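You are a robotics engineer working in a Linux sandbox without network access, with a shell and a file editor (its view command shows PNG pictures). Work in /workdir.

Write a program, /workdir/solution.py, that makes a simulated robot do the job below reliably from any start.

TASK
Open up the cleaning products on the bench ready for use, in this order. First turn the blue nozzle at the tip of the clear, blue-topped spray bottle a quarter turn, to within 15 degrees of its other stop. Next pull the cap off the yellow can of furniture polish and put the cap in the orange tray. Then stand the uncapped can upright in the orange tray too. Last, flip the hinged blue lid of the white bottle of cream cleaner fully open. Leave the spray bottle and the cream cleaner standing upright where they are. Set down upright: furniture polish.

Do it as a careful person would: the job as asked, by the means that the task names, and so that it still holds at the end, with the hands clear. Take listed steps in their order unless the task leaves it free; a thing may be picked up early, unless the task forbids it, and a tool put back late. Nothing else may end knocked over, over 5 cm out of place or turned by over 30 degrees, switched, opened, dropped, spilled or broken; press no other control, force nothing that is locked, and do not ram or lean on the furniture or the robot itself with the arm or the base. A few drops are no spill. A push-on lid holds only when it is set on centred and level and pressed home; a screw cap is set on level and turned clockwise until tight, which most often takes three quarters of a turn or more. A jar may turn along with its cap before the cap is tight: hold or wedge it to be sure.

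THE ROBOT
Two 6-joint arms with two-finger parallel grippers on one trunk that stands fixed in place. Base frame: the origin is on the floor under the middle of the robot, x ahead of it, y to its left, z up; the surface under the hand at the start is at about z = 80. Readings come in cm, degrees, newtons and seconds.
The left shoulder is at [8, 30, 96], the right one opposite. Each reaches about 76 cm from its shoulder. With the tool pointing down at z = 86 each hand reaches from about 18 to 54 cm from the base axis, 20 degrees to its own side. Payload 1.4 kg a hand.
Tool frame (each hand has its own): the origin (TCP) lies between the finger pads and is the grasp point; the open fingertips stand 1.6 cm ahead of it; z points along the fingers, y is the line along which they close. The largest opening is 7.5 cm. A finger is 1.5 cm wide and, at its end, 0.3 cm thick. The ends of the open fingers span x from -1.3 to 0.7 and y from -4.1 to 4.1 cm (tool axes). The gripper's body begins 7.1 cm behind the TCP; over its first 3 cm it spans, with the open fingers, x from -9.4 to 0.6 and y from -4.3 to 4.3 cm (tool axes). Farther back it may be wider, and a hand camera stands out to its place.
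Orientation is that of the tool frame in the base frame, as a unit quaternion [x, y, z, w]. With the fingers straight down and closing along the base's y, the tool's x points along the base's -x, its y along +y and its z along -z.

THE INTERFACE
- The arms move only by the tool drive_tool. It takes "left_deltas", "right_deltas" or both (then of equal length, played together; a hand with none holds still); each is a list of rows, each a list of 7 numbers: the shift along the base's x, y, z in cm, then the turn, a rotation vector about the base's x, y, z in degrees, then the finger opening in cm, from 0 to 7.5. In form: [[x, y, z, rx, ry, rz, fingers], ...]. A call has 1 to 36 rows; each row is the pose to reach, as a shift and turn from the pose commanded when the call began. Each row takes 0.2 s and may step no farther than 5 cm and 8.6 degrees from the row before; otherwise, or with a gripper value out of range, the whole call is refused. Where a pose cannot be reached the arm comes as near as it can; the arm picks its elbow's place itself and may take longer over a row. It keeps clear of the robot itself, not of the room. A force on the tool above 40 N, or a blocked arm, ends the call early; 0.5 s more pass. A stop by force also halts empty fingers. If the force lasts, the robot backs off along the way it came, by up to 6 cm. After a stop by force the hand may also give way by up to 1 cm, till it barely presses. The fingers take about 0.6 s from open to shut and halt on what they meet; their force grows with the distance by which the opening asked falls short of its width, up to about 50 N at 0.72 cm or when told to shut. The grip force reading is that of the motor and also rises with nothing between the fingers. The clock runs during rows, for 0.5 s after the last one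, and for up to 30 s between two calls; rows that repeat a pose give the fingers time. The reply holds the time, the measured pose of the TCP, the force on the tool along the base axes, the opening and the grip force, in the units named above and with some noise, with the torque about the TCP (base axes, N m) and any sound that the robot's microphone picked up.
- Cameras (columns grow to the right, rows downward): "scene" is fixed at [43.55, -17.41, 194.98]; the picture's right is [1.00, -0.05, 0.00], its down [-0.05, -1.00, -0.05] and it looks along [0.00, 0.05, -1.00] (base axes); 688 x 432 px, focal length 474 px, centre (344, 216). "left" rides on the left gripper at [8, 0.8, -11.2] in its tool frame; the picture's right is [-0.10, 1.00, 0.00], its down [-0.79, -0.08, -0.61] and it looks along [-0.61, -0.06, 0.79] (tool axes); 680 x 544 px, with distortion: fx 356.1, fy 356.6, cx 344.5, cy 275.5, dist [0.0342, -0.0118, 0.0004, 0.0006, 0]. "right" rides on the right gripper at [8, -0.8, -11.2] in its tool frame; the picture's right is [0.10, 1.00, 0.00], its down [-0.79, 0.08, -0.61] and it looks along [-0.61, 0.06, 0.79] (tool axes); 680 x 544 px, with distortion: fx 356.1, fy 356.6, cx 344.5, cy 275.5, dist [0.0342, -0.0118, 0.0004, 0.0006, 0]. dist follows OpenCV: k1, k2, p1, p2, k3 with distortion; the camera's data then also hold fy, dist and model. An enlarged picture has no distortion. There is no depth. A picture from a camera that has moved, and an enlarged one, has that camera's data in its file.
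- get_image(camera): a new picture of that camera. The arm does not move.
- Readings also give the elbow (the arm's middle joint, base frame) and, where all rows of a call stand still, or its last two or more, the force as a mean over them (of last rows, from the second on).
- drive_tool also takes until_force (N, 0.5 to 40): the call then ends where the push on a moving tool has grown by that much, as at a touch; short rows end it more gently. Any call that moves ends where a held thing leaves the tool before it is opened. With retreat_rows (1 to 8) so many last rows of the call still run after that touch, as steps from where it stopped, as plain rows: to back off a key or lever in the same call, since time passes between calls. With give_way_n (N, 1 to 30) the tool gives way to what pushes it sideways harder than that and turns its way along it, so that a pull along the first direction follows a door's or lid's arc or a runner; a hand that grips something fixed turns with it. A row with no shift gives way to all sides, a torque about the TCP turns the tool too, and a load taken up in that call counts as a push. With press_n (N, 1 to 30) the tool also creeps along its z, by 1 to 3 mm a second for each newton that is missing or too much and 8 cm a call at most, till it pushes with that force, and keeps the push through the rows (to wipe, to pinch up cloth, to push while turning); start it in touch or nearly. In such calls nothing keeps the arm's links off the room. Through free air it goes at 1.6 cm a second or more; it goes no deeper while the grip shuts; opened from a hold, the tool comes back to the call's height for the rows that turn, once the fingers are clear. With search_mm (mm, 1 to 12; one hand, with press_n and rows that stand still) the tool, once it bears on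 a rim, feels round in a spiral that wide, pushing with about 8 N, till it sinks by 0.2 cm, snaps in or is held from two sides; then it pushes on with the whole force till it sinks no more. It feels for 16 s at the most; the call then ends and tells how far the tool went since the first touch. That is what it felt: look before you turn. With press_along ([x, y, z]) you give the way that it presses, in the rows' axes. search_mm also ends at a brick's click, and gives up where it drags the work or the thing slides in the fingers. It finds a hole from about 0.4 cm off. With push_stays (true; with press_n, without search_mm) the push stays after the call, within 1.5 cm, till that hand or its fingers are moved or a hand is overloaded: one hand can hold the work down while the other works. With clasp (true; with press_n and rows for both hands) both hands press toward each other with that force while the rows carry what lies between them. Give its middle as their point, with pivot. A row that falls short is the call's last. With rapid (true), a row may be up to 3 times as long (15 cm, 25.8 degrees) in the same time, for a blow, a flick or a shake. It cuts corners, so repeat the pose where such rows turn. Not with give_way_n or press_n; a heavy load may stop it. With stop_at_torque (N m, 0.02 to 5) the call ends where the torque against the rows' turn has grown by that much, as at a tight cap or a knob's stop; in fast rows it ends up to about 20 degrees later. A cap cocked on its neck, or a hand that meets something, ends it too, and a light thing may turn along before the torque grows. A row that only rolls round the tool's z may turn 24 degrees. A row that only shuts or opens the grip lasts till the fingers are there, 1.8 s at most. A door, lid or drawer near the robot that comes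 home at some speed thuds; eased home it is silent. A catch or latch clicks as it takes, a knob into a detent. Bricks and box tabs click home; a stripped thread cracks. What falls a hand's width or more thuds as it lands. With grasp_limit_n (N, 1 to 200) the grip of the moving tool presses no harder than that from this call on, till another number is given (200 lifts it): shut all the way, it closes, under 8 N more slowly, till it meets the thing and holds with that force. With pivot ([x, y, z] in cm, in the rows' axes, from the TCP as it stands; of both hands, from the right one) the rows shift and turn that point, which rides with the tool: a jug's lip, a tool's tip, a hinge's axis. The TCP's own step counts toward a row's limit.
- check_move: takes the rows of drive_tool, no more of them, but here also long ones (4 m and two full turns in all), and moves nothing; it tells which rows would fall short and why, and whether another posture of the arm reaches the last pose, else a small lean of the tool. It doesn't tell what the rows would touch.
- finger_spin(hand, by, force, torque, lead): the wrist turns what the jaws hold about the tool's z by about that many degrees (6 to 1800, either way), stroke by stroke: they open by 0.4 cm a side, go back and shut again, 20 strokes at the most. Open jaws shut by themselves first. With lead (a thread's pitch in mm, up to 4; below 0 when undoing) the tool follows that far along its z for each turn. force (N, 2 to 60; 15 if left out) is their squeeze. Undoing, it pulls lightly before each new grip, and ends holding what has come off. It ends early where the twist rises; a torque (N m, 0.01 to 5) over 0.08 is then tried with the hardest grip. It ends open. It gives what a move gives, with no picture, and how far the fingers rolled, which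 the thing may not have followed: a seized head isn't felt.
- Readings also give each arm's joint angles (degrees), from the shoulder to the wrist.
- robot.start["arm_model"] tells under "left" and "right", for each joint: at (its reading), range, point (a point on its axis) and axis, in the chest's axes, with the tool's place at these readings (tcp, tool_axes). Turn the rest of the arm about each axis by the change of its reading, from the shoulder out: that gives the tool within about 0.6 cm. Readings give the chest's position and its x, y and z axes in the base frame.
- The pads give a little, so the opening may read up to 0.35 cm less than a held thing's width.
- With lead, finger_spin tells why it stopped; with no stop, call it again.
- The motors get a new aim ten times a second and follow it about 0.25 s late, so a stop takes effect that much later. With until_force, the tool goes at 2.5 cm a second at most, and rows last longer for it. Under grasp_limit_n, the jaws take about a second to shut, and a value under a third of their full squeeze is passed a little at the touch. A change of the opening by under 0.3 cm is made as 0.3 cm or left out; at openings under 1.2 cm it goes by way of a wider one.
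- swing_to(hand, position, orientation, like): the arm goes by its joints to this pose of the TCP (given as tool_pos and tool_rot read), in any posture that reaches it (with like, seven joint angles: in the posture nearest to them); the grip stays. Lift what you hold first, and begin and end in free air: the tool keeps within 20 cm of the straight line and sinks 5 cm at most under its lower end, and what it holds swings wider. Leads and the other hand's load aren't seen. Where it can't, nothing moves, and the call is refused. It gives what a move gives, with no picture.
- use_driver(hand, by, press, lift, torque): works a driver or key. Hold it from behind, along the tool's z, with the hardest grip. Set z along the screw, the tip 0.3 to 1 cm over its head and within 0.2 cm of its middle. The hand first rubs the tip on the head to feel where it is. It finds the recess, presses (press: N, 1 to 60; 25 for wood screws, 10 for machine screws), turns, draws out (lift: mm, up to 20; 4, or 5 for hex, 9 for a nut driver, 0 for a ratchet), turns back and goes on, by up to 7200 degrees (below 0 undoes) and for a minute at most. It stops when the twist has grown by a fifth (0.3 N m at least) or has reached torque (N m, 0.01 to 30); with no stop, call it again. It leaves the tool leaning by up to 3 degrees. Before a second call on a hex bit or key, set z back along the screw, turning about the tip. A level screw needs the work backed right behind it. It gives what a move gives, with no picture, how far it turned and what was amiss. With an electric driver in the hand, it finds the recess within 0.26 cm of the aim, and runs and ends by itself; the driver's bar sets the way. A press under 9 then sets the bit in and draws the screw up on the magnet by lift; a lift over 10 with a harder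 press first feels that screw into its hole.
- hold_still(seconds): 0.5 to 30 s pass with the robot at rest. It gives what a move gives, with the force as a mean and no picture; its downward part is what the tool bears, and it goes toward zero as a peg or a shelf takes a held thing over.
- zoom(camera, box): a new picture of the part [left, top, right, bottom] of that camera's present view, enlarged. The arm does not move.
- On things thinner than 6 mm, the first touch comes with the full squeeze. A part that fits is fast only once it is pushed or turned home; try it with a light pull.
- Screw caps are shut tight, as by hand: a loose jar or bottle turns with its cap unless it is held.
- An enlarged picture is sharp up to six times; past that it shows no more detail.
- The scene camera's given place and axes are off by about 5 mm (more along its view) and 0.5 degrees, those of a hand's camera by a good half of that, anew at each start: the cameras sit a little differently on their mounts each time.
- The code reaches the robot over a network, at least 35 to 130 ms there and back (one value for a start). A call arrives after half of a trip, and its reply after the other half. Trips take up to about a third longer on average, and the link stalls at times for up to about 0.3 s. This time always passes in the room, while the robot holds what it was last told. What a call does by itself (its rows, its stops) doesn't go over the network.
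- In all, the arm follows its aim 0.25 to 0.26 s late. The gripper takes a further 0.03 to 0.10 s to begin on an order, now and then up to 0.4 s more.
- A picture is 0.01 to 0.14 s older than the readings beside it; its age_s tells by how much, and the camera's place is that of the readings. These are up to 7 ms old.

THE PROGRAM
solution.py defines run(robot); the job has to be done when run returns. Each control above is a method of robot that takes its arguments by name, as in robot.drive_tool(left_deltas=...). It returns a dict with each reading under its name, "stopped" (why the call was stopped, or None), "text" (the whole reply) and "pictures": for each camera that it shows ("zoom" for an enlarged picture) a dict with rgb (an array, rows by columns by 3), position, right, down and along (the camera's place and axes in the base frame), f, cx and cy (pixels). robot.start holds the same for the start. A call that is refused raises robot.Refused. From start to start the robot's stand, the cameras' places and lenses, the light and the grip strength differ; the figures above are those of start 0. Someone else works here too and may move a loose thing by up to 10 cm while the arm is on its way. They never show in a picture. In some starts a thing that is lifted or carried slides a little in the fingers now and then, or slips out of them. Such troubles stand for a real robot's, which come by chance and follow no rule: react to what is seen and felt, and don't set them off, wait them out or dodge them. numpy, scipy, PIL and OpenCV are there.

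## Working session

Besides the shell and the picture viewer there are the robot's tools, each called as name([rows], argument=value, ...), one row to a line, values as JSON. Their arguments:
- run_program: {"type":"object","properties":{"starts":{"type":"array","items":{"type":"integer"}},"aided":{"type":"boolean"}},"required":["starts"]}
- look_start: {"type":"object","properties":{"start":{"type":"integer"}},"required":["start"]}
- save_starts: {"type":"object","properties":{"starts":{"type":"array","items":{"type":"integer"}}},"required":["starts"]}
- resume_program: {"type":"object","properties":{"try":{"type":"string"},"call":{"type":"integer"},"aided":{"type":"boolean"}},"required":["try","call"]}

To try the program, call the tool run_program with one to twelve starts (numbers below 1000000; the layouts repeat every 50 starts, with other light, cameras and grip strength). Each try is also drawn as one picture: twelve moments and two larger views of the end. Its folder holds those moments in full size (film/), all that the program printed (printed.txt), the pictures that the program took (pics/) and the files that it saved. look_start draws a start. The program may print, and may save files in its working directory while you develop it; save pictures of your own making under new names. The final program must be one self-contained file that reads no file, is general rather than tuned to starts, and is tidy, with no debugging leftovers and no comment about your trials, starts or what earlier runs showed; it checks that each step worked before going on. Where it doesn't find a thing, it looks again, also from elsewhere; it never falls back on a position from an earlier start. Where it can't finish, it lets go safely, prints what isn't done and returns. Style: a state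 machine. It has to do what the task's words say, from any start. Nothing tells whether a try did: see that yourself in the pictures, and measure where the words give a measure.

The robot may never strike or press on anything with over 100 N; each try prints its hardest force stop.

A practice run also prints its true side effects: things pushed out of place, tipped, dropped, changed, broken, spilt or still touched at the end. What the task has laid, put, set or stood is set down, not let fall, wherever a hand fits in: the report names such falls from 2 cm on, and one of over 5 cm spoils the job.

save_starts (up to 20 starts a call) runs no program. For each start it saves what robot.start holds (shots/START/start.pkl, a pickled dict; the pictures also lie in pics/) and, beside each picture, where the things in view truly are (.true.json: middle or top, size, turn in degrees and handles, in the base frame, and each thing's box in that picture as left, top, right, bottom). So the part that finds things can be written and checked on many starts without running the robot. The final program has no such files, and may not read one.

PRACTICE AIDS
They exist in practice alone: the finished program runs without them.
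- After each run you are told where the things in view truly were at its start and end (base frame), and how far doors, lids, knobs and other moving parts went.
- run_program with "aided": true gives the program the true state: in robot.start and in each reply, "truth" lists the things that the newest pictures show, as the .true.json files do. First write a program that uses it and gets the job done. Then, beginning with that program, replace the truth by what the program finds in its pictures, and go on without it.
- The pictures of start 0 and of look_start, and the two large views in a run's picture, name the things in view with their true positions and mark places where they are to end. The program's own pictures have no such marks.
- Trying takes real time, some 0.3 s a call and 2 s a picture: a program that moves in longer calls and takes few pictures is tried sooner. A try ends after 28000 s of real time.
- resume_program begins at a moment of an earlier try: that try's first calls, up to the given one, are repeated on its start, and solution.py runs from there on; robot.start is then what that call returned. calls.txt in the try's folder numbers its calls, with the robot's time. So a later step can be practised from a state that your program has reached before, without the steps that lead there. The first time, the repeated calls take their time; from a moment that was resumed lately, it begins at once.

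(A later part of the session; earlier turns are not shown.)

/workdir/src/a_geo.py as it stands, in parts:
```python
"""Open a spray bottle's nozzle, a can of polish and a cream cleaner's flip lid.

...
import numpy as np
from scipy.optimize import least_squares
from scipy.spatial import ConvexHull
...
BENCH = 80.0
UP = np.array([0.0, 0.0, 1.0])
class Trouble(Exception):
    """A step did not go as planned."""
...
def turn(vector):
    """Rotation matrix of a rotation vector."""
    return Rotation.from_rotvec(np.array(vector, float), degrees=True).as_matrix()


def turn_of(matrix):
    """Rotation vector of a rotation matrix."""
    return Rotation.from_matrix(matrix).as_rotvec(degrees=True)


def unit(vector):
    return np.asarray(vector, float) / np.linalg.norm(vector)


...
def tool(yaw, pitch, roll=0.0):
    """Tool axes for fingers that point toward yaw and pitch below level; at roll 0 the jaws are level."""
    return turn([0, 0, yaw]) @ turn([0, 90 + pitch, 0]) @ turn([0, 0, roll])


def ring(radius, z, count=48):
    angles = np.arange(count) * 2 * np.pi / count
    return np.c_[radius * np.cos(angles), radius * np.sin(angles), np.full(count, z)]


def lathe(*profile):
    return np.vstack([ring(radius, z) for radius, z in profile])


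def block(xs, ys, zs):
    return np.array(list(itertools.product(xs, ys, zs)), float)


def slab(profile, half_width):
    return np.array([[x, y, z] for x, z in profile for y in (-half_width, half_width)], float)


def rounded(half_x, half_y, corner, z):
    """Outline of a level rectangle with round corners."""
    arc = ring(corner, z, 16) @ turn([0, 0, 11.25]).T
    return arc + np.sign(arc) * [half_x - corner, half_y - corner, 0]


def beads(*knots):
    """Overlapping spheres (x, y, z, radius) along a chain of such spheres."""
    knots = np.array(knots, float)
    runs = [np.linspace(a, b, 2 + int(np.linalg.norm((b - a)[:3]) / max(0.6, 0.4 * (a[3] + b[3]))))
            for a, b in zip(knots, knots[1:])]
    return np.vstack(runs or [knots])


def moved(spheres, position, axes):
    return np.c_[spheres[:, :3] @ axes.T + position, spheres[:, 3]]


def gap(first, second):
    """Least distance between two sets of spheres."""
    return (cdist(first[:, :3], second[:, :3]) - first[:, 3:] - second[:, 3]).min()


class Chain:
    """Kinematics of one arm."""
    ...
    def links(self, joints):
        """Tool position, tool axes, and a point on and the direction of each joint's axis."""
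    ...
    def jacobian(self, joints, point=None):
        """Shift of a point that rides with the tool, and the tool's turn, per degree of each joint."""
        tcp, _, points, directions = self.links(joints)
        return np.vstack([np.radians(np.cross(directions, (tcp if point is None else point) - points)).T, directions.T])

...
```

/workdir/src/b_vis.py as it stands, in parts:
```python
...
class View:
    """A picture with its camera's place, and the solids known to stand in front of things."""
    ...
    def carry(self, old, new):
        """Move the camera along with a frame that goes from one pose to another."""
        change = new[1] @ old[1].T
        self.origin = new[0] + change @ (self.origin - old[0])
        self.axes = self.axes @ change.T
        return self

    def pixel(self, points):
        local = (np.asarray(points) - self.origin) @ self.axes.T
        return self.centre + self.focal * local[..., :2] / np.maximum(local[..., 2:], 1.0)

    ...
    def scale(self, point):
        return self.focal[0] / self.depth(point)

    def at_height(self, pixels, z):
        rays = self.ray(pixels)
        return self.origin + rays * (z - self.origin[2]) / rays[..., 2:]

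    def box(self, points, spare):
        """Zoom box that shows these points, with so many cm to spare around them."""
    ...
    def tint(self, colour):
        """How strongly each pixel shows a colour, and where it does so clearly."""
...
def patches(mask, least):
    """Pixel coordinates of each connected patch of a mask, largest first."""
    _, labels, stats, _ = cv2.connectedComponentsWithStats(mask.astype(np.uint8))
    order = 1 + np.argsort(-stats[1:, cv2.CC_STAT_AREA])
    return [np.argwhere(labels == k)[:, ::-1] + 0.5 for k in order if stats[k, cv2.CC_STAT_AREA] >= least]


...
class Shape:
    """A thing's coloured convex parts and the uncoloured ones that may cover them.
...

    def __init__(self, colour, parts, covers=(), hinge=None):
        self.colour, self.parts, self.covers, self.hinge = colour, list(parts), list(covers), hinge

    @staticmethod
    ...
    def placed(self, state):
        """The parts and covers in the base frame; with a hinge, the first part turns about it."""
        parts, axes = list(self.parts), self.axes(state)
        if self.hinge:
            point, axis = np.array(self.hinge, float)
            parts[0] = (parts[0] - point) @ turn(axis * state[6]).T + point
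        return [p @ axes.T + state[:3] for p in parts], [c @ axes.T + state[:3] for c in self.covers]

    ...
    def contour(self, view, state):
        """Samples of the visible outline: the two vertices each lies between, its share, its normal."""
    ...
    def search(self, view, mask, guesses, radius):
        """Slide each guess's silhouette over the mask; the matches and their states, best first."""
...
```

View /workdir/pics/s.png

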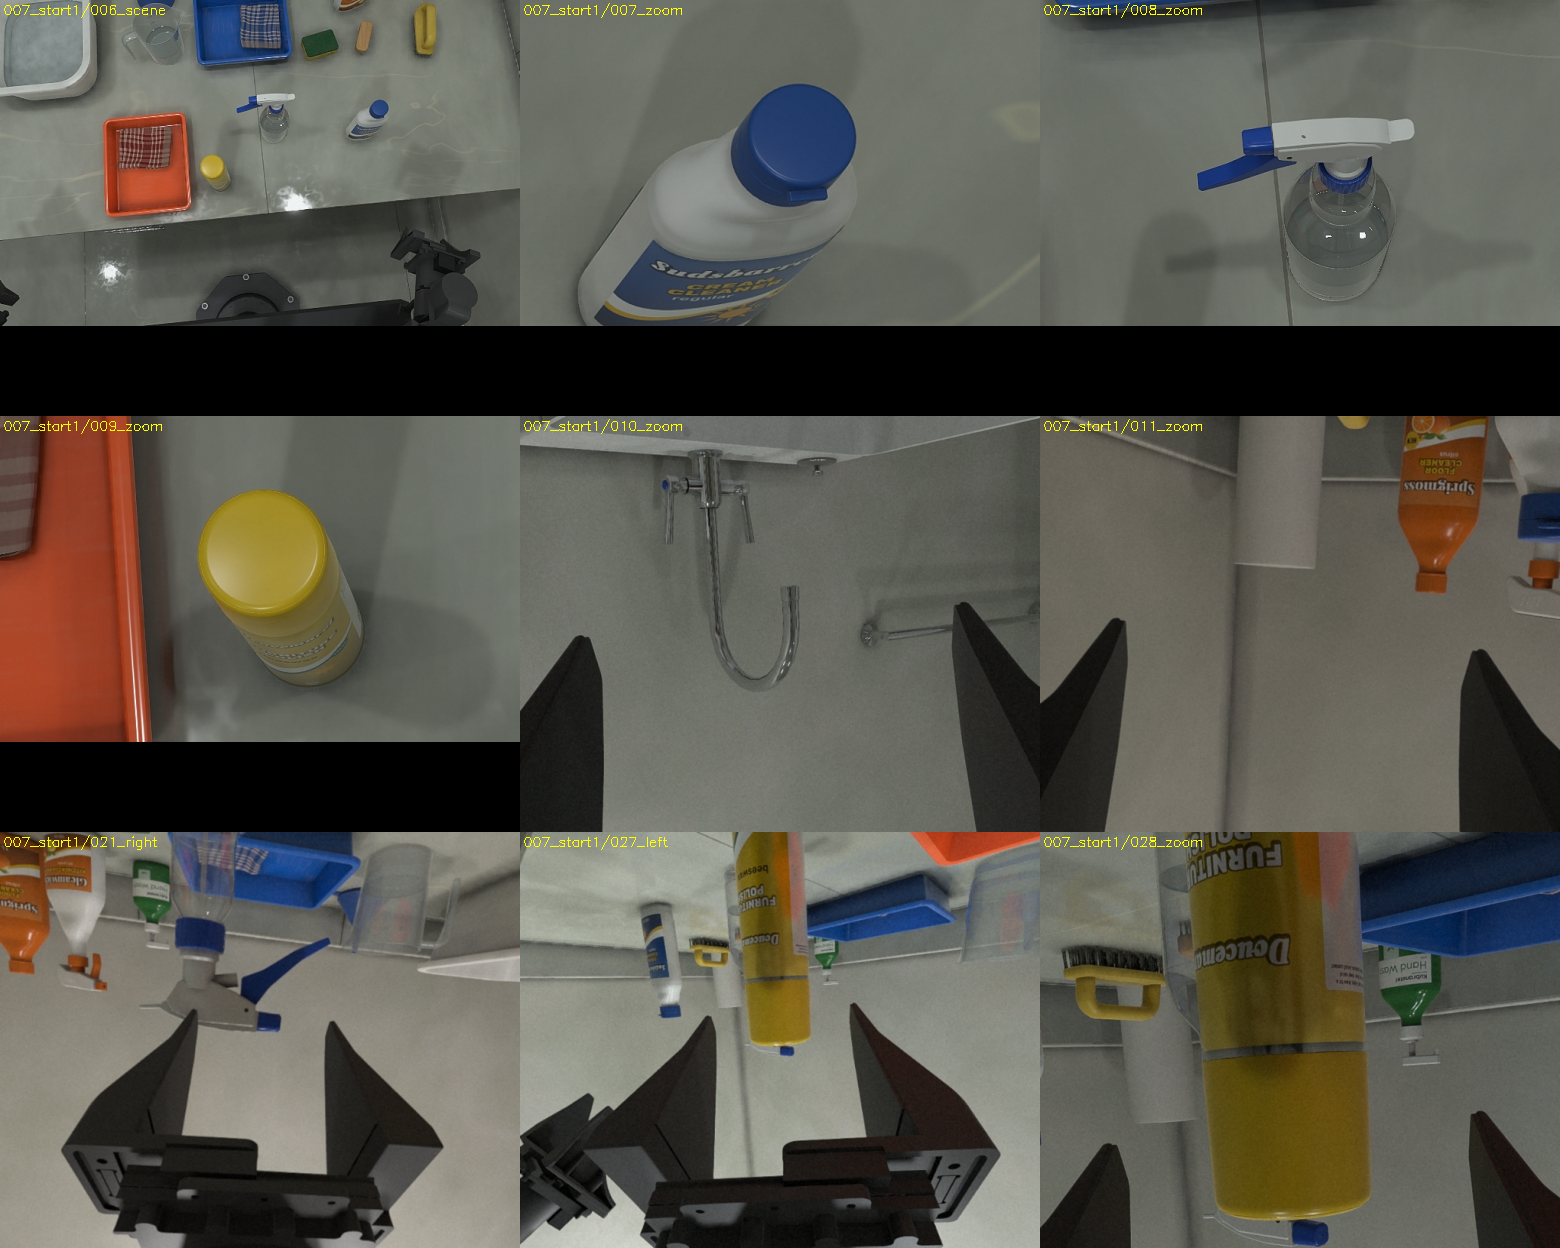

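```bash
cd /workdir/src; python3 - <<'E'
s=open('b_vis.py').read()
s=s.replace('''    def __init__(self, colour, parts, covers=(), hinge=None):
        self.colour, self.parts, self.covers, self.hinge = colour, list(parts), list(covers), hinge
''','''    def __init__(self, colour, parts, covers=(), moving=(), hinge=((0, 0, 0), (0, 0, 1))):
        self.colour, self.parts, self.covers, self.moving = colour, list(parts), list(covers), list(moving)
        self.pivot, self.axis = np.array(hinge, float)
''')
s=s.replace('''        """The parts and covers in the base frame; with a hinge, the first part turns about it."""
        parts, axes = list(self.parts), self.axes(state)
        if self.hinge:
            point, axis = np.array(self.hinge, float)
            parts[0] = (parts[0] - point) @ turn(axis * state[6]).T + point
''','''        """The parts and the covers in the base frame."""
        axes, swing = self.axes(state), turn(self.axis * state[6])
        parts = [(part - self.pivot) @ swing.T + self.pivot for part in self.moving] + self.parts
''')
open('b_vis.py','w').write(s)
E
cat > c_things.py <<'E'

# ---------------------------------------------------------------- the things

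SPRAY_AXIS = np.array([-5.4, 0, 0])
CAN_RADIUS = 2.85
LID_HINGE = np.array([2.0, 0, -0.3])

NOZZLE = np.vstack([rounded(0.75, 0.75, 0.47, -0.9), rounded(0.63, 0.63, 0.43, 0.83), rounded(0.56, 0.56, 0.38, 0.91),
                    block((-0.67, 0.67), (-0.35, 0.35), [0.79]), block((-0.35, 0.35), (-0.67, 0.67), [0.79])])[:, [2, 0, 1]]
SPRAY = Shape(
    'blue', moving=[NOZZLE], hinge=((0, 0, 0), (-1, 0, 0)),
    parts=[slab([(-1.14, -1.24), (-0.19, -2.66), (-0.81, -3.79), (-2.34, -3.1), (-2.38, -2.0)], 0.52),
           slab([(-0.19, -2.66), (1.0, -3.81), (-0.02, -4.35), (-0.81, -3.79)], 0.52),
           slab([(1.0, -3.81), (1.96, -4.73), (1.45, -5.39), (-0.02, -4.35)], 0.52),
           slab([(1.96, -4.73), (3.98, -6.1), (3.74, -6.51), (1.45, -5.39)], 0.52),
           lathe((1.7, -6.46), (1.7, -4.79), (1.58, -4.64)) + SPRAY_AXIS],
    covers=[slab([(-0.88, 0.8), (-0.88, -1.3), (-2.4, -2.05), (-4.2, -2.9), (-7, -2.7), (-8.3, -0.8), (-4, 0.85)], 1.0),
            lathe((1.6, -4.66), (1.35, -2.8)) + SPRAY_AXIS])
CAP_SHELL = lathe((2.85, -2.6), (2.8, 2.1), (2.68, 2.38), (2.35, 2.5), (1.2, 2.6))
CAN_WALL = lathe((CAN_RADIUS, -18.4), (CAN_RADIUS, -2.9))
CAPPED_CAN = Shape('yellow', [CAP_SHELL, CAN_WALL])
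OPEN_CAN = Shape('yellow', [CAN_WALL], covers=[lathe((2.8, -2.88), (1.7, -1.3), (0.7, 0.5))])
CAP = Shape('yellow', [CAP_SHELL])
FLIP_TOP = Shape('blue', [lathe((1.95, -1.9), (1.95, -0.5))], hinge=(LID_HINGE, (0, 1, 0)),
                 moving=[lathe((1.9, -0.45), (1.9, 0.38), (1.86, 0.47), (1.78, 0.5)),
                         block((-2.42, -1.7), (-0.66, 0.66), (-0.35, -0.1))])
TRAY = Shape('orange', [np.vstack([rounded(13.5, 11.3, 2.2, 0), rounded(13.5, 11.3, 2.2, -0.6), rounded(11.7, 9.5, 2, -5.2)])])

SPRAY_BULK = np.vstack([beads((-5.4, 0, -23, 4), (-5.4, 0, -16, 4), (-5.4, 0, -10, 2.2), (-5.4, 0, -3, 1.7)),
                        beads((-10, 0, -0.8, 0.8), (-7, 0, -0.7, 1.3), (-1.9, 0, -0.2, 1.1), (0, 0, 0, 0.9)),
                        beads((-1.4, 0, -2.7, 1), (1.7, 0, -5.05, 0.6), (3.8, 0, -6.3, 0.5))])
CAN_BULK = beads((0, 0, -17, CAN_RADIUS), (0, 0, -2.3, CAN_RADIUS))
CAP_BULK = np.vstack([beads((0, 0, 0, CAN_RADIUS)), np.c_[ring(1.85, 1.6, 8), np.ones(8)]])
CREAM_BULK = np.vstack([beads((0, y, -19, 2.4), (0, y, -7, 2.4), (0, 0, -1.3, 2)) for y in (-1.7, 1.7)])
TRAY_BULK = np.vstack([beads(*[(*corner, 0.8) for corner in np.vstack([wall, wall[:1]])])
                       for wall in (rounded(12.8, 10.6, 2, -0.8)[::2], rounded(12.2, 10, 2, -3)[::2])])


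class Thing:
    """What is known of one thing: its shape, the room it takes and where it was last seen."""

    def __init__(self, name, shape, bulk, height, patch, yaws):
        self.name, self.shape, self.bulk = name, shape, bulk
        self.height = height      # of its origin, when it stands on the bench
        self.patch = patch        # least and greatest area of its colour from above, in cm2
        self.yaws = yaws          # headings worth trying when looking for it
        self.state = self.anchor = None

    @property
    def place(self):
        return self.state[:3].copy()

    @property
    def axes(self):
        return Shape.axes(self.state)

    def spheres(self):
        return moved(self.bulk, self.place, self.axes)

    def put(self, state, doubt=1.0):
        """Take it to stand upright here; sightings from now on calibrate the arms against that."""
        self.state = np.r_[state[:2], self.height, 0, 0, state[5:]]
        self.anchor = (*self.state[:6], doubt, doubt, 0.25, 0.3, 0.3, 1.5 * doubt ** 2)

E
cat > d_arm.py <<'E'

# ---------------------------------------------------------------- the arms

PALM_BULK = np.vstack([beads((x, -3.1, -8.6, 1.5), (x, 3.1, -8.6, 1.5)) for x in (-8, -5.6, -3.2, -0.8)]
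                      + [beads((-4.45, 0, -11.5, 3.3), (-4.45, 0, -19, 3.3), (-9, 0, -16.5, 3.6)),
                         beads((0, 0, -11.5, 1.3), (6, 0, -12, 1.3), (8.3, 0, -12, 2.3))])
FINGER_BULK = np.vstack([beads((tip, 0.25, 1.35, 0.25), (root, 0.7, -7.1, 0.7))
                         for tip, root in ((0.45, 0), (0, -4.3), (-0.4, -8.7))])
FINGER_SOLID = np.vstack([block((0.85, -0.7), (-0.15, 0.5), [1.8]), block((0.85, -9.4), (-0.15, 2.3), [-7.1])])
WIDE_OPEN = 7.5


class Arm:
    """One arm, steered in the true base frame as far as its calibration goes."""
    DRAG = np.array([0.2, 0.55, 0.55, 0.4, 0.3, 0.25])       # how far friction holds each joint back
    STIFFNESS = np.array([80.0, 80, 80, 10, 10, 10])         # N m per radian
    PLAY = np.array([0.15, 0.15, 0.15, 0.6, 0.6, 0.6])       # what joint offsets leave unexplained

    def __init__(self, rig, side):
        self.rig, self.side = rig, side
        start = rig.robot.start
        self.chain = Chain(start['arm_model'][side], np.array(start['chest position']))
        self.offset = np.zeros(6)      # true minus read joint angles
        self.mount = np.zeros(3)       # the camera's error of place, in its own axes
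        self.rub = np.zeros(6)         # the way each joint last moved
        self.sightings = {}
        self.opening = WIDE_OPEN
        self.load = np.empty((0, 4))   # spheres of what it holds, in the tool frame
        self.command = self.motors()
        self.lens = View(start['pictures'][side]), self.read_pose()

    def reading(self, name):
        return self.rig.readings[f'{self.side}_{name}']

    def read_pose(self):
        return np.array(self.reading('tool_pos')), Rotation.from_quat(self.reading('tool_rot')).as_matrix()

    def motors(self):
        return self.chain.solve(*self.read_pose(), np.array(self.reading('joint angles'))[self.chain.used])[0]

    def joints(self):
        return self.motors() + self.offset

    def pose(self):
        return self.chain.pose(self.joints())

    def solve(self, position, axes, guess=None):
        """Joint angles for a pose and their margin to the limits, below zero if out of reach."""
        joints, miss = self.chain.solve(position, axes, np.array([0.0, 20, 90, 0, 90, 0]) if guess is None else guess)
        return joints, self.chain.margin(joints - self.offset) if miss < 0.1 else -1 - miss

    def spheres(self, joints, opening=None, fingers=True):
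        position, axes, points, _ = self.chain.links(joints)
        finger = FINGER_BULK + [0, (self.opening if opening is None else opening) / 2, 0, 0]
        hand = np.vstack([PALM_BULK, self.load] + [finger, finger * [1, -1, 1, 1]] * fingers)
        return np.vstack([moved(hand, position, axes), beads(*np.c_[points[2:5], [4, 3.6, 3.6]])])

    def finger_solids(self):
        position, axes = self.pose()
        finger = FINGER_SOLID + [0, self.reading('gripper_width') / 2, 0]
        return [(finger * [1, sign, 1]) @ axes.T + position for sign in (-1, 1)]

    def flex(self, force, joints=None):
        """How far the command has to lead the joints for the tool to exert a force."""
        slope = self.chain.jacobian(self.joints() if joints is None else joints)[:3]
        return np.degrees(np.degrees(slope.T @ force) / 100 / self.STIFFNESS)

    def lead(self, path):
        """Commands that take the joints along a path, allowing for their present load and for friction."""
        now = self.joints()
        ahead, commands = self.command - now, []
        for joints in path:
            rub = np.clip(self.rub + (joints - now) / 0.15, -1, 1)
            ahead = ahead + self.DRAG * (rub - self.rub)
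            self.rub, now = rub, joints
            commands.append(joints + ahead)
        return commands

    def trace(self, poses):
        """Joint angles along these poses, from where the arm is."""
        path = [self.joints()]
        for position, axes in poses:
            joints, margin = self.solve(position, axes, path[-1])
            if margin < 0:
                raise Trouble(f'the {self.side} arm does not reach that far')
            path.append(joints)
        return path[1:]

    def follow(self, poses, **options):
        self.rig.drive({self: self.lead(self.trace(poses))}, **options)

    def line(self, position, axes=None, step=2.0, **options):
        """Go straight to a pose, so many cm a row."""
        start, start_axes = self.pose()
        swing = np.zeros(3) if axes is None else turn_of(axes @ start_axes.T)
        rows = 1 + int(max(np.linalg.norm(position - start) / step, np.linalg.norm(swing) / (2.5 * step)))
        self.follow([(start + (position - start) * t, turn(swing * t) @ start_axes)
                     for t in np.arange(1, rows + 1) / rows], **options)

    def settle(self, position, axes, within=0.15, step=2.0):
        """Go to a pose through free air and work off what friction leaves."""
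        for _ in range(5):
            self.line(position, axes, step)
            if np.linalg.norm(self.pose()[0] - position) < within:
                break

    def grip(self, opening, rows=3, **options):
        """Move the fingers alone; returns the opening they come to."""
        self.opening = opening
        self.rig.drive({self: [self.command] * rows}, **options)
        return self.reading('gripper_width')

    def zoom(self, box):
        view = self.rig.picture(self.side, box)
        view.origin = view.origin + self.mount @ view.axes
        view.screens = self.finger_solids()
        return view.carry(self.read_pose(), self.pose())

    def look(self, points, spare):
        """An enlarged picture of these points."""
        lens, pose = self.lens
        self.lens = lens.carry(pose, self.pose()), self.pose()
        return self.zoom(lens.box(points, spare))

    def align_camera(self):
        """Correct the camera's place by where it shows the open fingertips."""
        view = self.zoom([215, 130, 475, 338])
        position, axes = self.pose()
        tips = np.array([[0.55, -3.92, 1.55], [0.55, 3.92, 1.55]]) @ axes.T + position
        brightness, seen = cv2.GaussianBlur(view.rgb.max(2).astype(np.float32), (0, 0), 1), []
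        for column, row in view.pixel(tips).astype(int):
            corner = np.maximum([column - 70, row - 70], 0)
            window = brightness[corner[1]:corner[1] + 170, corner[0]:corner[0] + 140]
            dark = patches(window < (np.median(window[:20]) + np.percentile(window, 8)) / 2, 100)
            if not dark:
                return False
            seen.append(corner + dark[0][dark[0][:, 1] <= dark[0][:, 1].min() + 6].mean(0))
        fit = least_squares(lambda shift: (view.pixel(tips - shift @ view.axes) - seen).ravel(), np.zeros(3))
        if np.abs(fit.x).max() > 0.9 or np.abs(fit.fun).max() > 9:
            return False
        self.mount = self.mount + fit.x
        return True

    def calibrate(self, thing, state, covariance):
        """Fit the joint offsets to all sightings so far; returns this one as they now place it."""
        slope = self.chain.jacobian(self.joints(), state[:3])
        error = slope @ self.offset - (state[:6] - thing.anchor[:6])
        self.sightings.setdefault(thing.anchor, []).append((slope, error, covariance[:6, :6] + np.diag(self.PLAY ** 2)))
        information, pull = np.eye(6) / 2.5 ** 2, np.zeros(6)
        for anchor, group in self.sightings.items():
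            slopes, errors, covariances = zip(*group)
            noise = np.kron(np.ones((len(group),) * 2), np.diag(np.square(anchor[6:]))) + block_diag(*covariances)
            weighted = np.linalg.solve(noise, np.vstack(slopes)).T
            information += weighted @ np.vstack(slopes)
            pull += weighted @ np.hstack(errors)
        change = np.linalg.solve(information, pull) - self.offset
        self.offset = self.offset + change
        return state + np.r_[slope @ change, 0]


class Rig:
    """The robot: its latest readings, its two arms and its cameras."""

    def __init__(self, robot):
        self.robot, self.readings = robot, robot.start
        self.left, self.right = Arm(self, 'left'), Arm(self, 'right')
        self.arms = self.left, self.right

    def picture(self, camera, box=None):
        reply = self.robot.get_image(camera=camera) if box is None else self.robot.zoom(camera=camera, box=box)
        if 'left_tool_pos' in reply:
            self.readings = reply
        return View(reply['pictures'][camera if box is None else 'zoom'])

    def drive(self, commands, **options):
        """Play lists of joint commands, one row each, split further where a step would be too long."""
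        arms = list(commands)
        stretch = 3 if options.get('rapid') else 1
        rows = [np.array([arm.command for arm in arms])]
        for goal in np.stack([commands[arm] for arm in arms], 1):
            pairs = [(arm.chain.pose(a), arm.chain.pose(b)) for arm, a, b in zip(arms, rows[-1], goal)]
            size = max(max(np.linalg.norm(a[0] - b[0]) / 4.2, np.linalg.norm(turn_of(a[1] @ b[1].T)) / 7.2) for a, b in pairs)
            rows += list(np.linspace(rows[-1], goal, 2 + int(size / stretch))[1:])
        for first in range(1, len(rows), 36):
            batch, deltas = np.array(rows[first:first + 36]), {}
            for k, arm in enumerate(arms):
                start, start_axes = arm.chain.pose(arm.command)
                deltas[f'{arm.side}_deltas'] = [np.r_[position - start, turn_of(axes @ start_axes.T), arm.opening].tolist()
                                                for position, axes in map(arm.chain.pose, batch[:, k])]
            self.readings = self.robot.drive_tool(**deltas, **options)
            stopped = self.readings['stopped']
            for k, arm in enumerate(arms):
                arm.command = arm.motors() if stopped else batch[-1, k]
            if stopped:
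                raise Trouble(f'a move was stopped: {stopped}')

E
sed -i 's/^from scipy.optimize import least_squares/from scipy.linalg import block_diag\nfrom scipy.optimize import least_squares/' a_geo.py
cat > e_bench.py <<'E'

# ---------------------------------------------------------------- finding things and ways among them

class Bench:
    """The things on the bench, how to find them and how to move the arms among them."""
    PARKED = {'left': ([28, 48, 108], tool(40, 25)), 'right': ([31, -42, 108], tool(-25, 25))}

    def __init__(self, rig):
        self.rig = rig
        self.spray = Thing('spray bottle', SPRAY, SPRAY_BULK, BENCH + 26.4, (1.5, 25), range(0, 360, 20))
        self.can = Thing('can', CAPPED_CAN, np.vstack([CAN_BULK, CAP_BULK]), BENCH + 19, (12, 130), [0])
        self.cream = Thing('cream cleaner', FLIP_TOP, CREAM_BULK, BENCH + 21, (6, 45), [0])
        self.tray = Thing('tray', TRAY, TRAY_BULK, BENCH + 5.3, (150, 900), range(-80, 90, 20))
        self.things = [self.spray, self.can, self.cream, self.tray]

    def spot(self, thing):
        """The thing's state as the scene camera shows it, or None."""
        scene = self.rig.picture('scene')
        mask = scene.tint(thing.shape.colour)[1]
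        level = np.array([50, 0, thing.height])
        area = scene.scale(level) ** 2
        angle = 0 if thing.state is None else thing.state[6]
        options = []
        for patch in patches(mask, thing.patch[0] * area):
            middle = scene.at_height(patch.mean(0), thing.height)
            if len(patch) < thing.patch[1] * area and min(np.hypot(middle[0], middle[1] - y) for y in (-30, 30)) < 88:
                guesses = [np.r_[middle, 0, 0, yaw, angle] for yaw in thing.yaws]
                options.append(thing.shape.search(scene, mask, guesses, 5)[0])
        tried = []
        for _, guess in sorted(options, key=lambda option: -option[0]):
            guess[:3] = scene.at_height(scene.pixel(guess[:3]), thing.height)
            if len(tried) == 4 or any(np.linalg.norm(guess[:3] - other) < 1 for other in tried):
                continue
            tried.append(guess[:3])
            view = self.rig.picture('scene', scene.box(thing.shape.points(guess), 3))
            swings = (0, -7, 7) if len(thing.yaws) > 1 else (0,)
            state, quality, _ = thing.shape.fit(view, [guess + np.eye(7)[5] * swing for swing in swings], 3,
                                                [5, 5, 0.2, 0.2, 0.2, 10 if len(swings) > 1 else 0.01, 0.01])
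            if quality > 0.6:
                return state
        return None

    def sight(self, arm, thing, spare=3.0, loose=0.01):
        """Measure a thing with an arm's camera; loose is the doubt about its moving part's angle."""
        view = arm.look(thing.shape.points(thing.state), spare)
        sightline = thing.place - view.origin
        guesses = [thing.state + np.r_[sightline * stretch, unit(sightline) * twist, 0]
                   for stretch in (0, -0.08, 0.08) for twist in (0, -6, 6)]
        spread = [3, 3, 3, 4, 4, 4 if thing is self.spray else 0.01, loose]
        state, quality, covariance = thing.shape.fit(view, guesses, spare + 1, spread)
        if quality < 0.5:
            raise Trouble(f'the {thing.name} is not where it was')
        if thing is not self.spray:
            covariance[5, 5] = 90 ** 2
        thing.state = arm.calibrate(thing, state, covariance)

    def obstacles(self, arm, but=()):
        """Spheres of the things and of the other arm."""
        return np.vstack([thing.spheres() for thing in self.things if thing.state is not None and thing not in but]
                         + [other.spheres(other.joints()) for other in self.rig.arms if other is not arm and other not in but])

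    @staticmethod
    def clearance(spheres, obstacles):
        return min(gap(spheres, obstacles), (spheres[:, 2] - spheres[:, 3]).min() - BENCH)

    def travel(self, arm, goal):
        """Go to these joint angles by the shortest of some ways that keeps clear of everything."""
        start, obstacles = arm.joints(), self.obstacles(arm)

        def room(joints):
            return self.clearance(arm.spheres(joints), obstacles)

        def detours(joints):
            position, axes = arm.chain.pose(joints)
            inward = unit((arm.chain.points[1] - position) * [1, 1, 0])
            shifts = [UP * up - unit(axes[:, 2] * [1, 1, 0]) * back + inward * draw for up, back, draw in
                      ((6, 0, 0), (0, 6, 0), (7, 7, 0), (15, 4, 4), (4, 4, 12), (15, 4, 14), (25, 0, 15))]
            solved = [arm.solve(position + shift, axes, joints) for shift in shifts]
            return [joints] + [via for via, margin in solved if margin > 2]

        def length(route):
            return sum(np.abs(b - a).max() for a, b in zip(route, route[1:]))

        ends = room(start), room(goal)
        routes = [(start, a, b, goal) for a, b in itertools.product(detours(start), detours(goal))]
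        for wanted in (3.5, 1.5):
            for route in sorted(routes, key=length):
                path = np.vstack([np.linspace(a, b, 1 + int(np.ceil(np.abs(b - a).max() / 3)))[1:]
                                  for a, b in zip(route, route[1:])])
                steps = np.arange(len(path))
                need = np.minimum(wanted, np.minimum(ends[0] + 0.15 * steps, ends[1] + 0.15 * steps[::-1]) - 0.3)
                if all(room(joints) >= least for joints, least in zip(path, need)):
                    return self.rig.drive({arm: arm.lead(path)}) if len(path) else None
        raise Trouble(f'no clear way for the {arm.side} arm')

    def park(self, arm):
        self.travel(arm, arm.solve(*self.PARKED[arm.side])[0])

E
cat > x1.py <<'E'
def nozzle_pose(spray, pitch, skew, back=0.5):
    axes = turn([0, 0, spray.state[5] - 90]) @ turn([0, pitch, 0]) @ tool(skew, 0, -90)
    return spray.place + 0.45 * spray.axes[:, 0] - back * axes[:, 2], axes

def run(robot):
    rig = Rig(robot); b = Bench(rig); L, R = rig.arms; DEV['rig'] = rig
    for arm, s in ((L, 1), (R, -1)):
        arm.line(np.array([28, 33 * s, 102.]), tool(0, 65), 3)
        b.park(arm); print('align', arm.align_camera(), arm.mount.round(2))
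    for t in b.things:
        st = b.spot(t); print('spot', t.name, None if st is None else st.round(2)); t.put(st)
    tr()
    sp = b.spray
    Rl = tool(-65, 25); b.travel(L, L.solve(sp.place + [-10, 30, 1] - Rl @ [8, 0, -11.2], Rl)[0])
    b.sight(L, sp); b.sight(L, sp, 1, 10)
    for skew in (0, 10, 20):
        ob = b.obstacles(R, [sp])
        print(skew, [(p, int(R.solve(*nozzle_pose(sp, p, skew))[1]), round(b.clearance(R.spheres(R.solve(*nozzle_pose(sp, p, skew))[0], 2.6), ob), 1)) for p in range(-20, 55, 10)])
    skew = 15
    b.travel(R, R.solve(*nozzle_pose(sp, 0, skew, 11))[0]); R.grip(2.6); b.sight(R, sp)
    for k in range(2):
        hi, lo = 33, -8
        R.line(*nozzle_pose(sp, hi, skew, 8)); b.sight(R, sp, 2)
        R.settle(*nozzle_pose(sp, hi, skew, 3.5)); b.sight(R, sp, 1.5)
        R.settle(*nozzle_pose(sp, hi, skew), step=1); watch(L, sp)
        print('w', R.grip(0, grasp_limit_n=25)); watch(L, sp)
        for a, c in ((hi, 20), (20, 6), (6, lo)):
            R.follow([nozzle_pose(sp, p, skew) for p in np.linspace(a, c, 6)[1:]]); print('err', (R.pose()[0] - nozzle_pose(sp, c, skew)[0]).round(2), R.reading('gripper_width')); watch(L, sp)
        R.grip(2.6); watch(L, sp)
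        R.line(*nozzle_pose(sp, lo, skew, 7), step=1); sp.put(sp.state + np.eye(7)[6] * 40, 2)
        b.sight(L, sp, 1, 20); tr()
    save()
E
cat > z_dev.py <<'E'

# dev only
import pickle, builtins
np.set_printoptions(suppress=True, linewidth=200)
DEV = dict(log=[], truth={}, fits=[])
_out = open('out.txt', 'w')
def print(*a):
    _out.write(' '.join(str(x) for x in a) + '\n'); _out.flush()
def _note(r):
    for t in r.get('truth', []): DEV['truth'][t['name']] = t
def tr(fresh=True):
    rig = DEV['rig']
    if 'truth' not in rig.robot.start: return
    if fresh: rig.picture('scene')
    T = DEV['truth']
    print('   T', *[f"{s}={T[n].get('centre')}/{T[n].get('now', T[n].get('tilt'))}" for s, n in (('noz', 'blue nozzle'), ('trig', 'blue trigger'), ('spr', 'blue-topped spray bottle'), ('can', 'furniture polish can'), ('cap', 'lid'), ('flip', 'cream cleaner flip lid'), ('cream', 'cream cleaner')) if n in T and s in DEV.get('show', s)])
def watch(arm, thing):
    arm.look(thing.place[None], 5); tr(False)
_pic = Rig.picture
def picture(self, camera, box=None):
    DEV['rig'] = self
    v = _pic(self, camera, box); _note(self.readings); DEV['n'] = DEV.get('n', 0) + 1; v.camera = camera; v.n = DEV['n']
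    return v
Rig.picture = picture
_fit = Shape.fit
def fit(self, view, guesses, radius, spread):
    out = _fit(self, view, guesses, radius, spread)
    name = [k for k, v in globals().items() if v is self][0]
    k = len(DEV['fits'])
    DEV['fits'].append(dict(name=name, view=dict(view.__dict__), guesses=guesses, radius=radius, spread=spread, out=out, truth=dict(DEV['truth'])))
    print(f'  fit{k}', name, view.camera, 'q %.2f' % out[1], out[0].round(2), 'd', (out[0] - guesses[0]).round(2))
    im = view.rgb.copy(); a, b, t, n = self.contour(view, out[0]); P = self.points(out[0])
    for u in view.pixel(P[a] + t * (P[b] - P[a])): cv2.circle(im, (int(u[0] * 16 - 8), int(u[1] * 16 - 8)), 16, (0, 255, 0), -1, cv2.LINE_AA, 4)
    cv2.imwrite(f'fit{k:02d}.jpg', im[..., ::-1])
    return out
Shape.fit = fit
_cal = Arm.calibrate
def calibrate(self, thing, state, covariance):
    o = _cal(self, thing, state, covariance); print('     cal', self.side, self.offset.round(1), '->', o.round(2)); return o
Arm.calibrate = calibrate
_settle = Arm.settle
def settle(self, position, axes, *a, **k):
    n = DEV.get('calls', 0); _settle(self, position, axes, *a, **k); print('  settle', DEV['calls'] - n, (self.pose()[0] - position).round(2))
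Arm.settle = settle
_drive = Rig.drive
def drive(self, commands, **o):
    DEV['calls'] = DEV.get('calls', 0) + 1; DEV['rig'] = self
    try: _drive(self, commands, **o)
    finally:
        t = self.readings['text']
        for w in ('sound', 'heard', 'click', 'thud', 'short'):
            if w in t: print('  SAID', [l for l in t.split('\n') if w in l]); break
Rig.drive = drive
def save():
    pickle.dump(DEV['fits'], open('fits.pkl', 'wb'))
_run = run
def run(robot):
    try: _run(robot)
    except Exception:
        import traceback; print(traceback.format_exc())
    save()
E
cat > mk.sh <<'E'
#!/bin/sh
cd /workdir/src; cat a_geo.py b_vis.py c_things.py d_arm.py e_bench.py "$@" > ../solution.py; python3 -m pyflakes ../solution.py 2>/dev/null; python3 -m py_compile ../solution.py
E
chmod +x mk.sh; ./mk.sh x1.py z_dev.py; cat ../dev/last.sh
```

```text
#!/bin/sh
ls -d /workdir/runs/*_start* | sort -V | tail -${1:-1}
```

run_program(starts=[0], aided=true)

```text
start 0: the program ran to its end; ended at 61 s after 62 calls; force stops 0; side effects: none; picture: runs/016_start0/film.png
truly, at the start (base frame, cm): blue nozzle middle [60.0, -9.6, 106.4], turned to 0.0 degrees (shut 0.0, open 90.0); furniture polish can middle [47.0, 1.0, 89.7], turned -90.0 degrees; tray top [53.0, 20.0, 80.4], turned 0.0 degrees; cream cleaner flip lid middle [57.0, -39.0, 101.0], turned to -0.0 degrees (shut 0.0, open 150.0); plastic tray middle [53.0, 20.0, 82.6], turned 0.0 degrees; cream cleaner middle [57.0, -39.0, 90.3], turned -90.0 degrees; checked cloth middle [58.4, 21.0, 80.7], its own corners [[64.6, 27.7, 80.9], [64.2, 28.0, 81.0], [64.4, 26.2, 81.3], [63.9, 26.1, 81.3]], 26% lying open; blue-topped spray bottle middle [60.0, -15.0, 90.7], turned -90.0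 degrees; spray head middle [60.0, -14.8, 94.1], turned -90.0 degrees; lid middle [47.0, 1.0, 99.0], turned -90.0 degrees; blue trigger middle [60.0, -9.5, 102.8], turned to -0.0 degrees (shut 0.0, open 30.0); top drawer middle [64.0, 37.0, 68.6], slid to 0.0 (shut 0.0, open 47.5); second drawer middle [64.0, 37.0, 56.4], slid to 0.0 (shut 0.0, open 47.5); sponge middle [84.0, -31.0, 81.6]
truly, at the end (base frame, cm): blue nozzle middle [59.4, -9.3, 106.4], turned to 80.8 degrees (shut 0.0, open 90.0); furniture polish can middle [47.0, 1.0, 89.7], turned -90.0 degrees; cream cleaner flip lid middle [57.0, -39.0, 101.0], turned to -0.0 degrees (shut 0.0, open 150.0); blue trigger middle [59.4, -9.2, 102.8], turned to -0.0 degrees (shut 0.0, open 30.0); spray head middle [59.7, -14.4, 94.1], turned -86.0 degrees; lid middle [47.0, 1.0, 99.0], turned -90.0 degrees; blue-topped spray bottle middle [59.8, -14.7, 90.7], turned -86.0 degrees; plastic tray middle [53.0, 20.0, 82.6], turned 0.0 degrees; cream cleaner middle [57.0, -39.0, 90.3], turned -90.0 degrees; checked cloth middle [58.4, 21.0, 80.7], its own corners [[64.6, 27.7, 80.9], [64.2, 28.0, 81.0], [64.4, 26.2, 81.3], [63.9, 26.1, 81.3]], 26% lying open; measuring jug middle [87.5, 15.0, 87.2], turned 110.0 degrees; sponge middle [84.0, -31.0, 81.6]; plastic tray middle [91.0, -9.0, 82.6], turned -90.0 degrees
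truly, parts that move: blue nozzle turns from 0 (shut) to 90 (open) degrees: 0 at the start, 0 to 80.8 on the way, 80.8 at the end; cream cleaner flip lid turns from 0 (shut) to 150 (open) degrees: -0 at the start, -0 to -0 on the way, -0 at the end; blue trigger turns from 0 (shut) to 30 (open) degrees: -0 at the start, -0 to -0 on the way, -0 at the end; top drawer slides from 0 (shut) to 475 (open) mm: 0 at the start, 0 to 0 on the way, 0 at the end; second drawer slides from 0 (shut) to 475 (open) mm: 0 at the start, 0 to 0 on the way, 0 at the end
```

```bash
cd /workdir; cat $(dev/last.sh)/out.txt
```

```text
align True [ 0.   -0.02 -0.4 ]
align True [ 0.08 -0.28 -0.36]
  fit0 SPRAY scene q 0.21 [ 54.11 -34.33 106.4   -0.    -0.   119.2   -0.  ] d [-0.02  0.51  0.   -0.   -0.   -0.8  -0.  ]
  fit1 SPRAY scene q 0.97 [ 59.79  -9.52 106.4   -0.02   0.    89.94  -0.  ] d [ -0.02  -1.1    0.    -0.02   0.   -10.06  -0.  ]
spot spray bottle [ 59.79  -9.52 106.4   -0.02   0.    89.94  -0.  ]
  fit2 CAPPED_CAN scene q 0.72 [46.64  1.22 98.95  0.01 -0.01  0.    0.  ] d [ 0.04 -0.23 -0.05  0.01 -0.01  0.    0.  ]
spot can [46.64  1.22 98.95  0.01 -0.01  0.    0.  ]
  fit3 FLIP_TOP scene q 0.61 [ 56.78 -39.21 101.     0.     0.    -0.     0.  ] d [ 0.04  0.1  -0.    0.    0.   -0.    0.  ]
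spot cream cleaner [ 56.78 -39.21 101.     0.     0.    -0.     0.  ]
  fit4 TRAY scene q 1.00 [52.6  20.13 85.68  0.07 -0.03 -0.17  0.  ] d [ 0.02 -0.05  0.38  0.07 -0.03 -0.17  0.  ]
spot tray [52.6  20.13 85.68  0.07 -0.03 -0.17  0.  ]
   T noz=[60.0, -9.6, 106.4]/0.0 trig=[60.0, -9.5, 102.8]/-0.0 spr=[60.0, -15.0, 90.7]/0 can=[47.0, 1.0, 89.7]/0 cap=[47.0, 1.0, 99.0]/0 flip=[57.0, -39.0, 101.0]/-0.0 cream=[57.0, -39.0, 90.3]/0
  fit5 SPRAY left q 0.98 [ 60.32  -9.85 105.54  -0.46   2.2   89.67  -0.  ] d [ 0.53 -0.33 -0.86 -0.46  2.2  -0.27 -0.  ]
     cal left [ 0.1 -1.   0.1 -0.1  0.4 -1.2] -> [ 60.32  -9.71 106.42  -0.     0.16  89.46  -0.  ]
  fit6 SPRAY left q 0.97 [ 60.31  -9.72 106.43  -0.08   0.17  89.43  -0.45] d [-0.01 -0.    0.02 -0.08  0.01 -0.04 -0.45]
     cal left [ 0.1 -1.   0.1 -0.1  0.5 -1.2] -> [ 60.33  -9.7  106.42  -0.04   0.1   89.44  -0.45]
0 [(-20, 7, np.float64(-3.7)), (-10, 21, np.float64(-1.3)), (0, 28, np.float64(1.5)), (10, 34, np.float64(2.9)), (20, 41, np.float64(4.2)), (30, 46, np.float64(4.5)), (40, 36, np.float64(3.9)), (50, -2, np.float64(4.6))]
10 [(-20, 7, np.float64(-0.8)), (-10, 22, np.float64(0.4)), (0, 28, np.float64(1.9)), (10, 33, np.float64(3.1)), (20, 38, np.float64(4.7)), (30, 43, np.float64(6.1)), (40, 46, np.float64(6.1)), (50, 17, np.float64(6.4))]
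20 [(-20, 7, np.float64(2.3)), (-10, 23, np.float64(2.6)), (0, 28, np.float64(3.0)), (10, 32, np.float64(4.1)), (20, 37, np.float64(5.7)), (30, 41, np.float64(7.5)), (40, 44, np.float64(7.8)), (50, 32, np.float64(8.1))]
  fit7 SPRAY right q 0.89 [ 61.29  -9.47 104.97   0.78   2.77  90.99  -0.45] d [ 0.96  0.23 -1.46  0.82  2.67  1.55  0.  ]
     cal right [ 0.8 -1.2  0.8 -1.4  1.1 -1.8] -> [ 60.74  -9.53 106.43   0.05   0.75  90.69  -0.45]
  fit8 SPRAY right q 0.97 [ 60.56  -9.86 106.33   0.34   0.78  90.6   -0.45] d [-0.18 -0.33 -0.1   0.29  0.04 -0.1  -0.  ]
     cal right [ 1.4 -1.4  1.2 -2.   2.2 -1.9] -> [ 60.48  -9.72 106.4   -0.05   0.28  90.27  -0.45]
  settle 1 [ 0.01  0.09 -0.03]
  fit9 SPRAY right q 0.95 [ 60.45  -9.68 106.58  -0.02   0.11  90.34  -0.45] d [-0.03  0.05  0.18  0.03 -0.18  0.07 -0.  ]
     cal right [ 1.3 -1.   0.9 -2.1  2.2 -1.8] -> [ 60.61  -9.63 106.5    0.01   0.07  90.3   -0.45]
  settle 2 [0.03 0.02 0.05]
   T noz=[60.0, -9.6, 106.4]/0.0 trig=[60.0, -9.5, 102.8]/-0.0 spr=[60.0, -15.0, 90.7]/0 can=[47.0, 1.0, 89.7]/0 cap=[47.0, 1.0, 99.0]/0 flip=[57.0, -39.0, 101.0]/-0.0 cream=[57.0, -39.0, 90.3]/0
w 1.46
   T noz=[60.2, -9.6, 106.5]/-0.0 trig=[60.2, -9.5, 102.9]/-0.0 spr=[60.0, -14.9, 90.7]/0 can=[47.0, 1.0, 89.7]/0 cap=[47.0, 1.0, 99.0]/0 flip=[57.0, -39.0, 101.0]/-0.0 cream=[57.0, -39.0, 90.3]/0
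err [-0.13  0.24  0.15] 1.46
   T noz=[60.1, -9.6, 106.5]/12.4 trig=[60.1, -9.5, 102.9]/-0.0 spr=[60.0, -14.9, 90.7]/0 can=[47.0, 1.0, 89.7]/0 cap=[47.0, 1.0, 99.0]/0 flip=[57.0, -39.0, 101.0]/-0.0 cream=[57.0, -39.0, 90.3]/0
err [-0.08 -0.04  0.13] 1.46
   T noz=[60.1, -9.9, 106.5]/26.0 trig=[60.1, -9.8, 103.0]/-0.0 spr=[60.0, -15.0, 90.7]/1 can=[47.0, 1.0, 89.7]/0 cap=[47.0, 1.0, 99.0]/0 flip=[57.0, -39.0, 101.0]/-0.0 cream=[57.0, -39.0, 90.3]/0
err [0.02 0.07 0.13] 1.46
   T noz=[60.1, -9.7, 106.5]/39.9 trig=[60.1, -9.6, 102.9]/-0.0 spr=[60.0, -15.0, 90.7]/1 can=[47.0, 1.0, 89.7]/0 cap=[47.0, 1.0, 99.0]/0 flip=[57.0, -39.0, 101.0]/-0.0 cream=[57.0, -39.0, 90.3]/0
   T noz=[60.0, -9.5, 106.4]/39.9 trig=[60.0, -9.4, 102.8]/-0.0 spr=[60.0, -14.9, 90.7]/0 can=[47.0, 1.0, 89.7]/0 cap=[47.0, 1.0, 99.0]/0 flip=[57.0, -39.0, 101.0]/-0.0 cream=[57.0, -39.0, 90.3]/0
  fit10 SPRAY left q 0.93 [ 59.93  -9.41 106.45   0.03   0.07  92.19  40.5 ] d [-0.69  0.22  0.05  0.03  0.07  1.89  0.94]
     cal left [ 0.1 -0.9  0.  -0.2  0.5 -1.2] -> [ 59.98  -9.44 106.43   0.01   0.04  92.17  40.5 ]
   T noz=[59.6, -9.4, 106.4]/39.9 trig=[59.6, -9.3, 102.8]/-0.0 spr=[59.8, -14.8, 90.7]/0 can=[47.0, 1.0, 89.7]/0 cap=[47.0, 1.0, 99.0]/0 flip=[57.0, -39.0, 101.0]/-0.0 cream=[57.0, -39.0, 90.3]/0
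  fit11 SPRAY right q 0.99 [ 60.23  -9.42 106.33   0.     0.23  92.97  40.5 ] d [ 0.25  0.01 -0.1  -0.01  0.19  0.8   0.  ]
     cal right [ 1.3 -0.9  0.8 -2.1  2.2 -1.9] -> [ 60.29  -9.49 106.37  -0.01   0.18  92.87  40.5 ]
  settle 1 [ 0.01 -0.06  0.03]
  fit12 SPRAY right q 0.93 [ 60.3   -9.47 106.5    0.17   0.01  93.    40.5 ] d [ 0.01  0.02  0.13  0.18 -0.16  0.13  0.  ]
     cal right [ 1.3 -0.7  0.6 -2.1  2.3 -1.9] -> [ 60.39  -9.43 106.46   0.13   0.01  92.97  40.5 ]
  settle 2 [ 0.09  0.03 -0.  ]
   T noz=[59.6, -9.4, 106.4]/39.9 trig=[59.6, -9.3, 102.8]/-0.0 spr=[59.8, -14.8, 90.7]/0 can=[47.0, 1.0, 89.7]/0 cap=[47.0, 1.0, 99.0]/0 flip=[57.0, -39.0, 101.0]/-0.0 cream=[57.0, -39.0, 90.3]/0
w 1.39
   T noz=[59.6, -9.4, 106.4]/40.1 trig=[59.6, -9.3, 102.8]/-0.0 spr=[59.8, -14.7, 90.7]/0 can=[47.0, 1.0, 89.7]/0 cap=[47.0, 1.0, 99.0]/0 flip=[57.0, -39.0, 101.0]/-0.0 cream=[57.0, -39.0, 90.3]/0
err [-0.03  0.23 -0.04] 1.37
   T noz=[59.5, -9.4, 106.4]/52.3 trig=[59.5, -9.3, 102.8]/-0.0 spr=[59.8, -14.7, 90.7]/0 can=[47.0, 1.0, 89.7]/0 cap=[47.0, 1.0, 99.0]/0 flip=[57.0, -39.0, 101.0]/-0.0 cream=[57.0, -39.0, 90.3]/0
err [-0.1   0.14  0.03] 1.37
   T noz=[59.4, -9.5, 106.5]/66.5 trig=[59.4, -9.4, 102.9]/-0.0 spr=[59.7, -14.8, 90.7]/0 can=[47.0, 1.0, 89.7]/0 cap=[47.0, 1.0, 99.0]/0 flip=[57.0, -39.0, 101.0]/-0.0 cream=[57.0, -39.0, 90.3]/0
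err [-0.12 -0.14  0.2 ] 1.37
   T noz=[59.3, -9.5, 106.5]/80.6 trig=[59.3, -9.4, 102.9]/-0.0 spr=[59.7, -14.8, 90.7]/1 can=[47.0, 1.0, 89.7]/0 cap=[47.0, 1.0, 99.0]/0 flip=[57.0, -39.0, 101.0]/-0.0 cream=[57.0, -39.0, 90.3]/0
   T noz=[59.6, -9.3, 106.4]/80.8 trig=[59.6, -9.3, 102.8]/-0.0 spr=[59.8, -14.7, 90.7]/0 can=[47.0, 1.0, 89.7]/0 cap=[47.0, 1.0, 99.0]/0 flip=[57.0, -39.0, 101.0]/-0.0 cream=[57.0, -39.0, 90.3]/0
  fit13 SPRAY left q 0.94 [ 59.82  -9.29 106.43   0.05   0.03  93.05  78.17] d [-0.57  0.14  0.03  0.05  0.03  0.08 -2.33]
     cal left [ 0.1 -0.8 -0.1 -0.3  0.5 -1.2] -> [ 59.87  -9.3  106.42   0.03   0.02  93.08  78.17]
   T noz=[59.4, -9.3, 106.4]/80.8 trig=[59.4, -9.2, 102.8]/-0.0 spr=[59.8, -14.7, 90.7]/0 can=[47.0, 1.0, 89.7]/0 cap=[47.0, 1.0, 99.0]/0 flip=[57.0, -39.0, 101.0]/-0.0 cream=[57.0, -39.0, 90.3]/0
```

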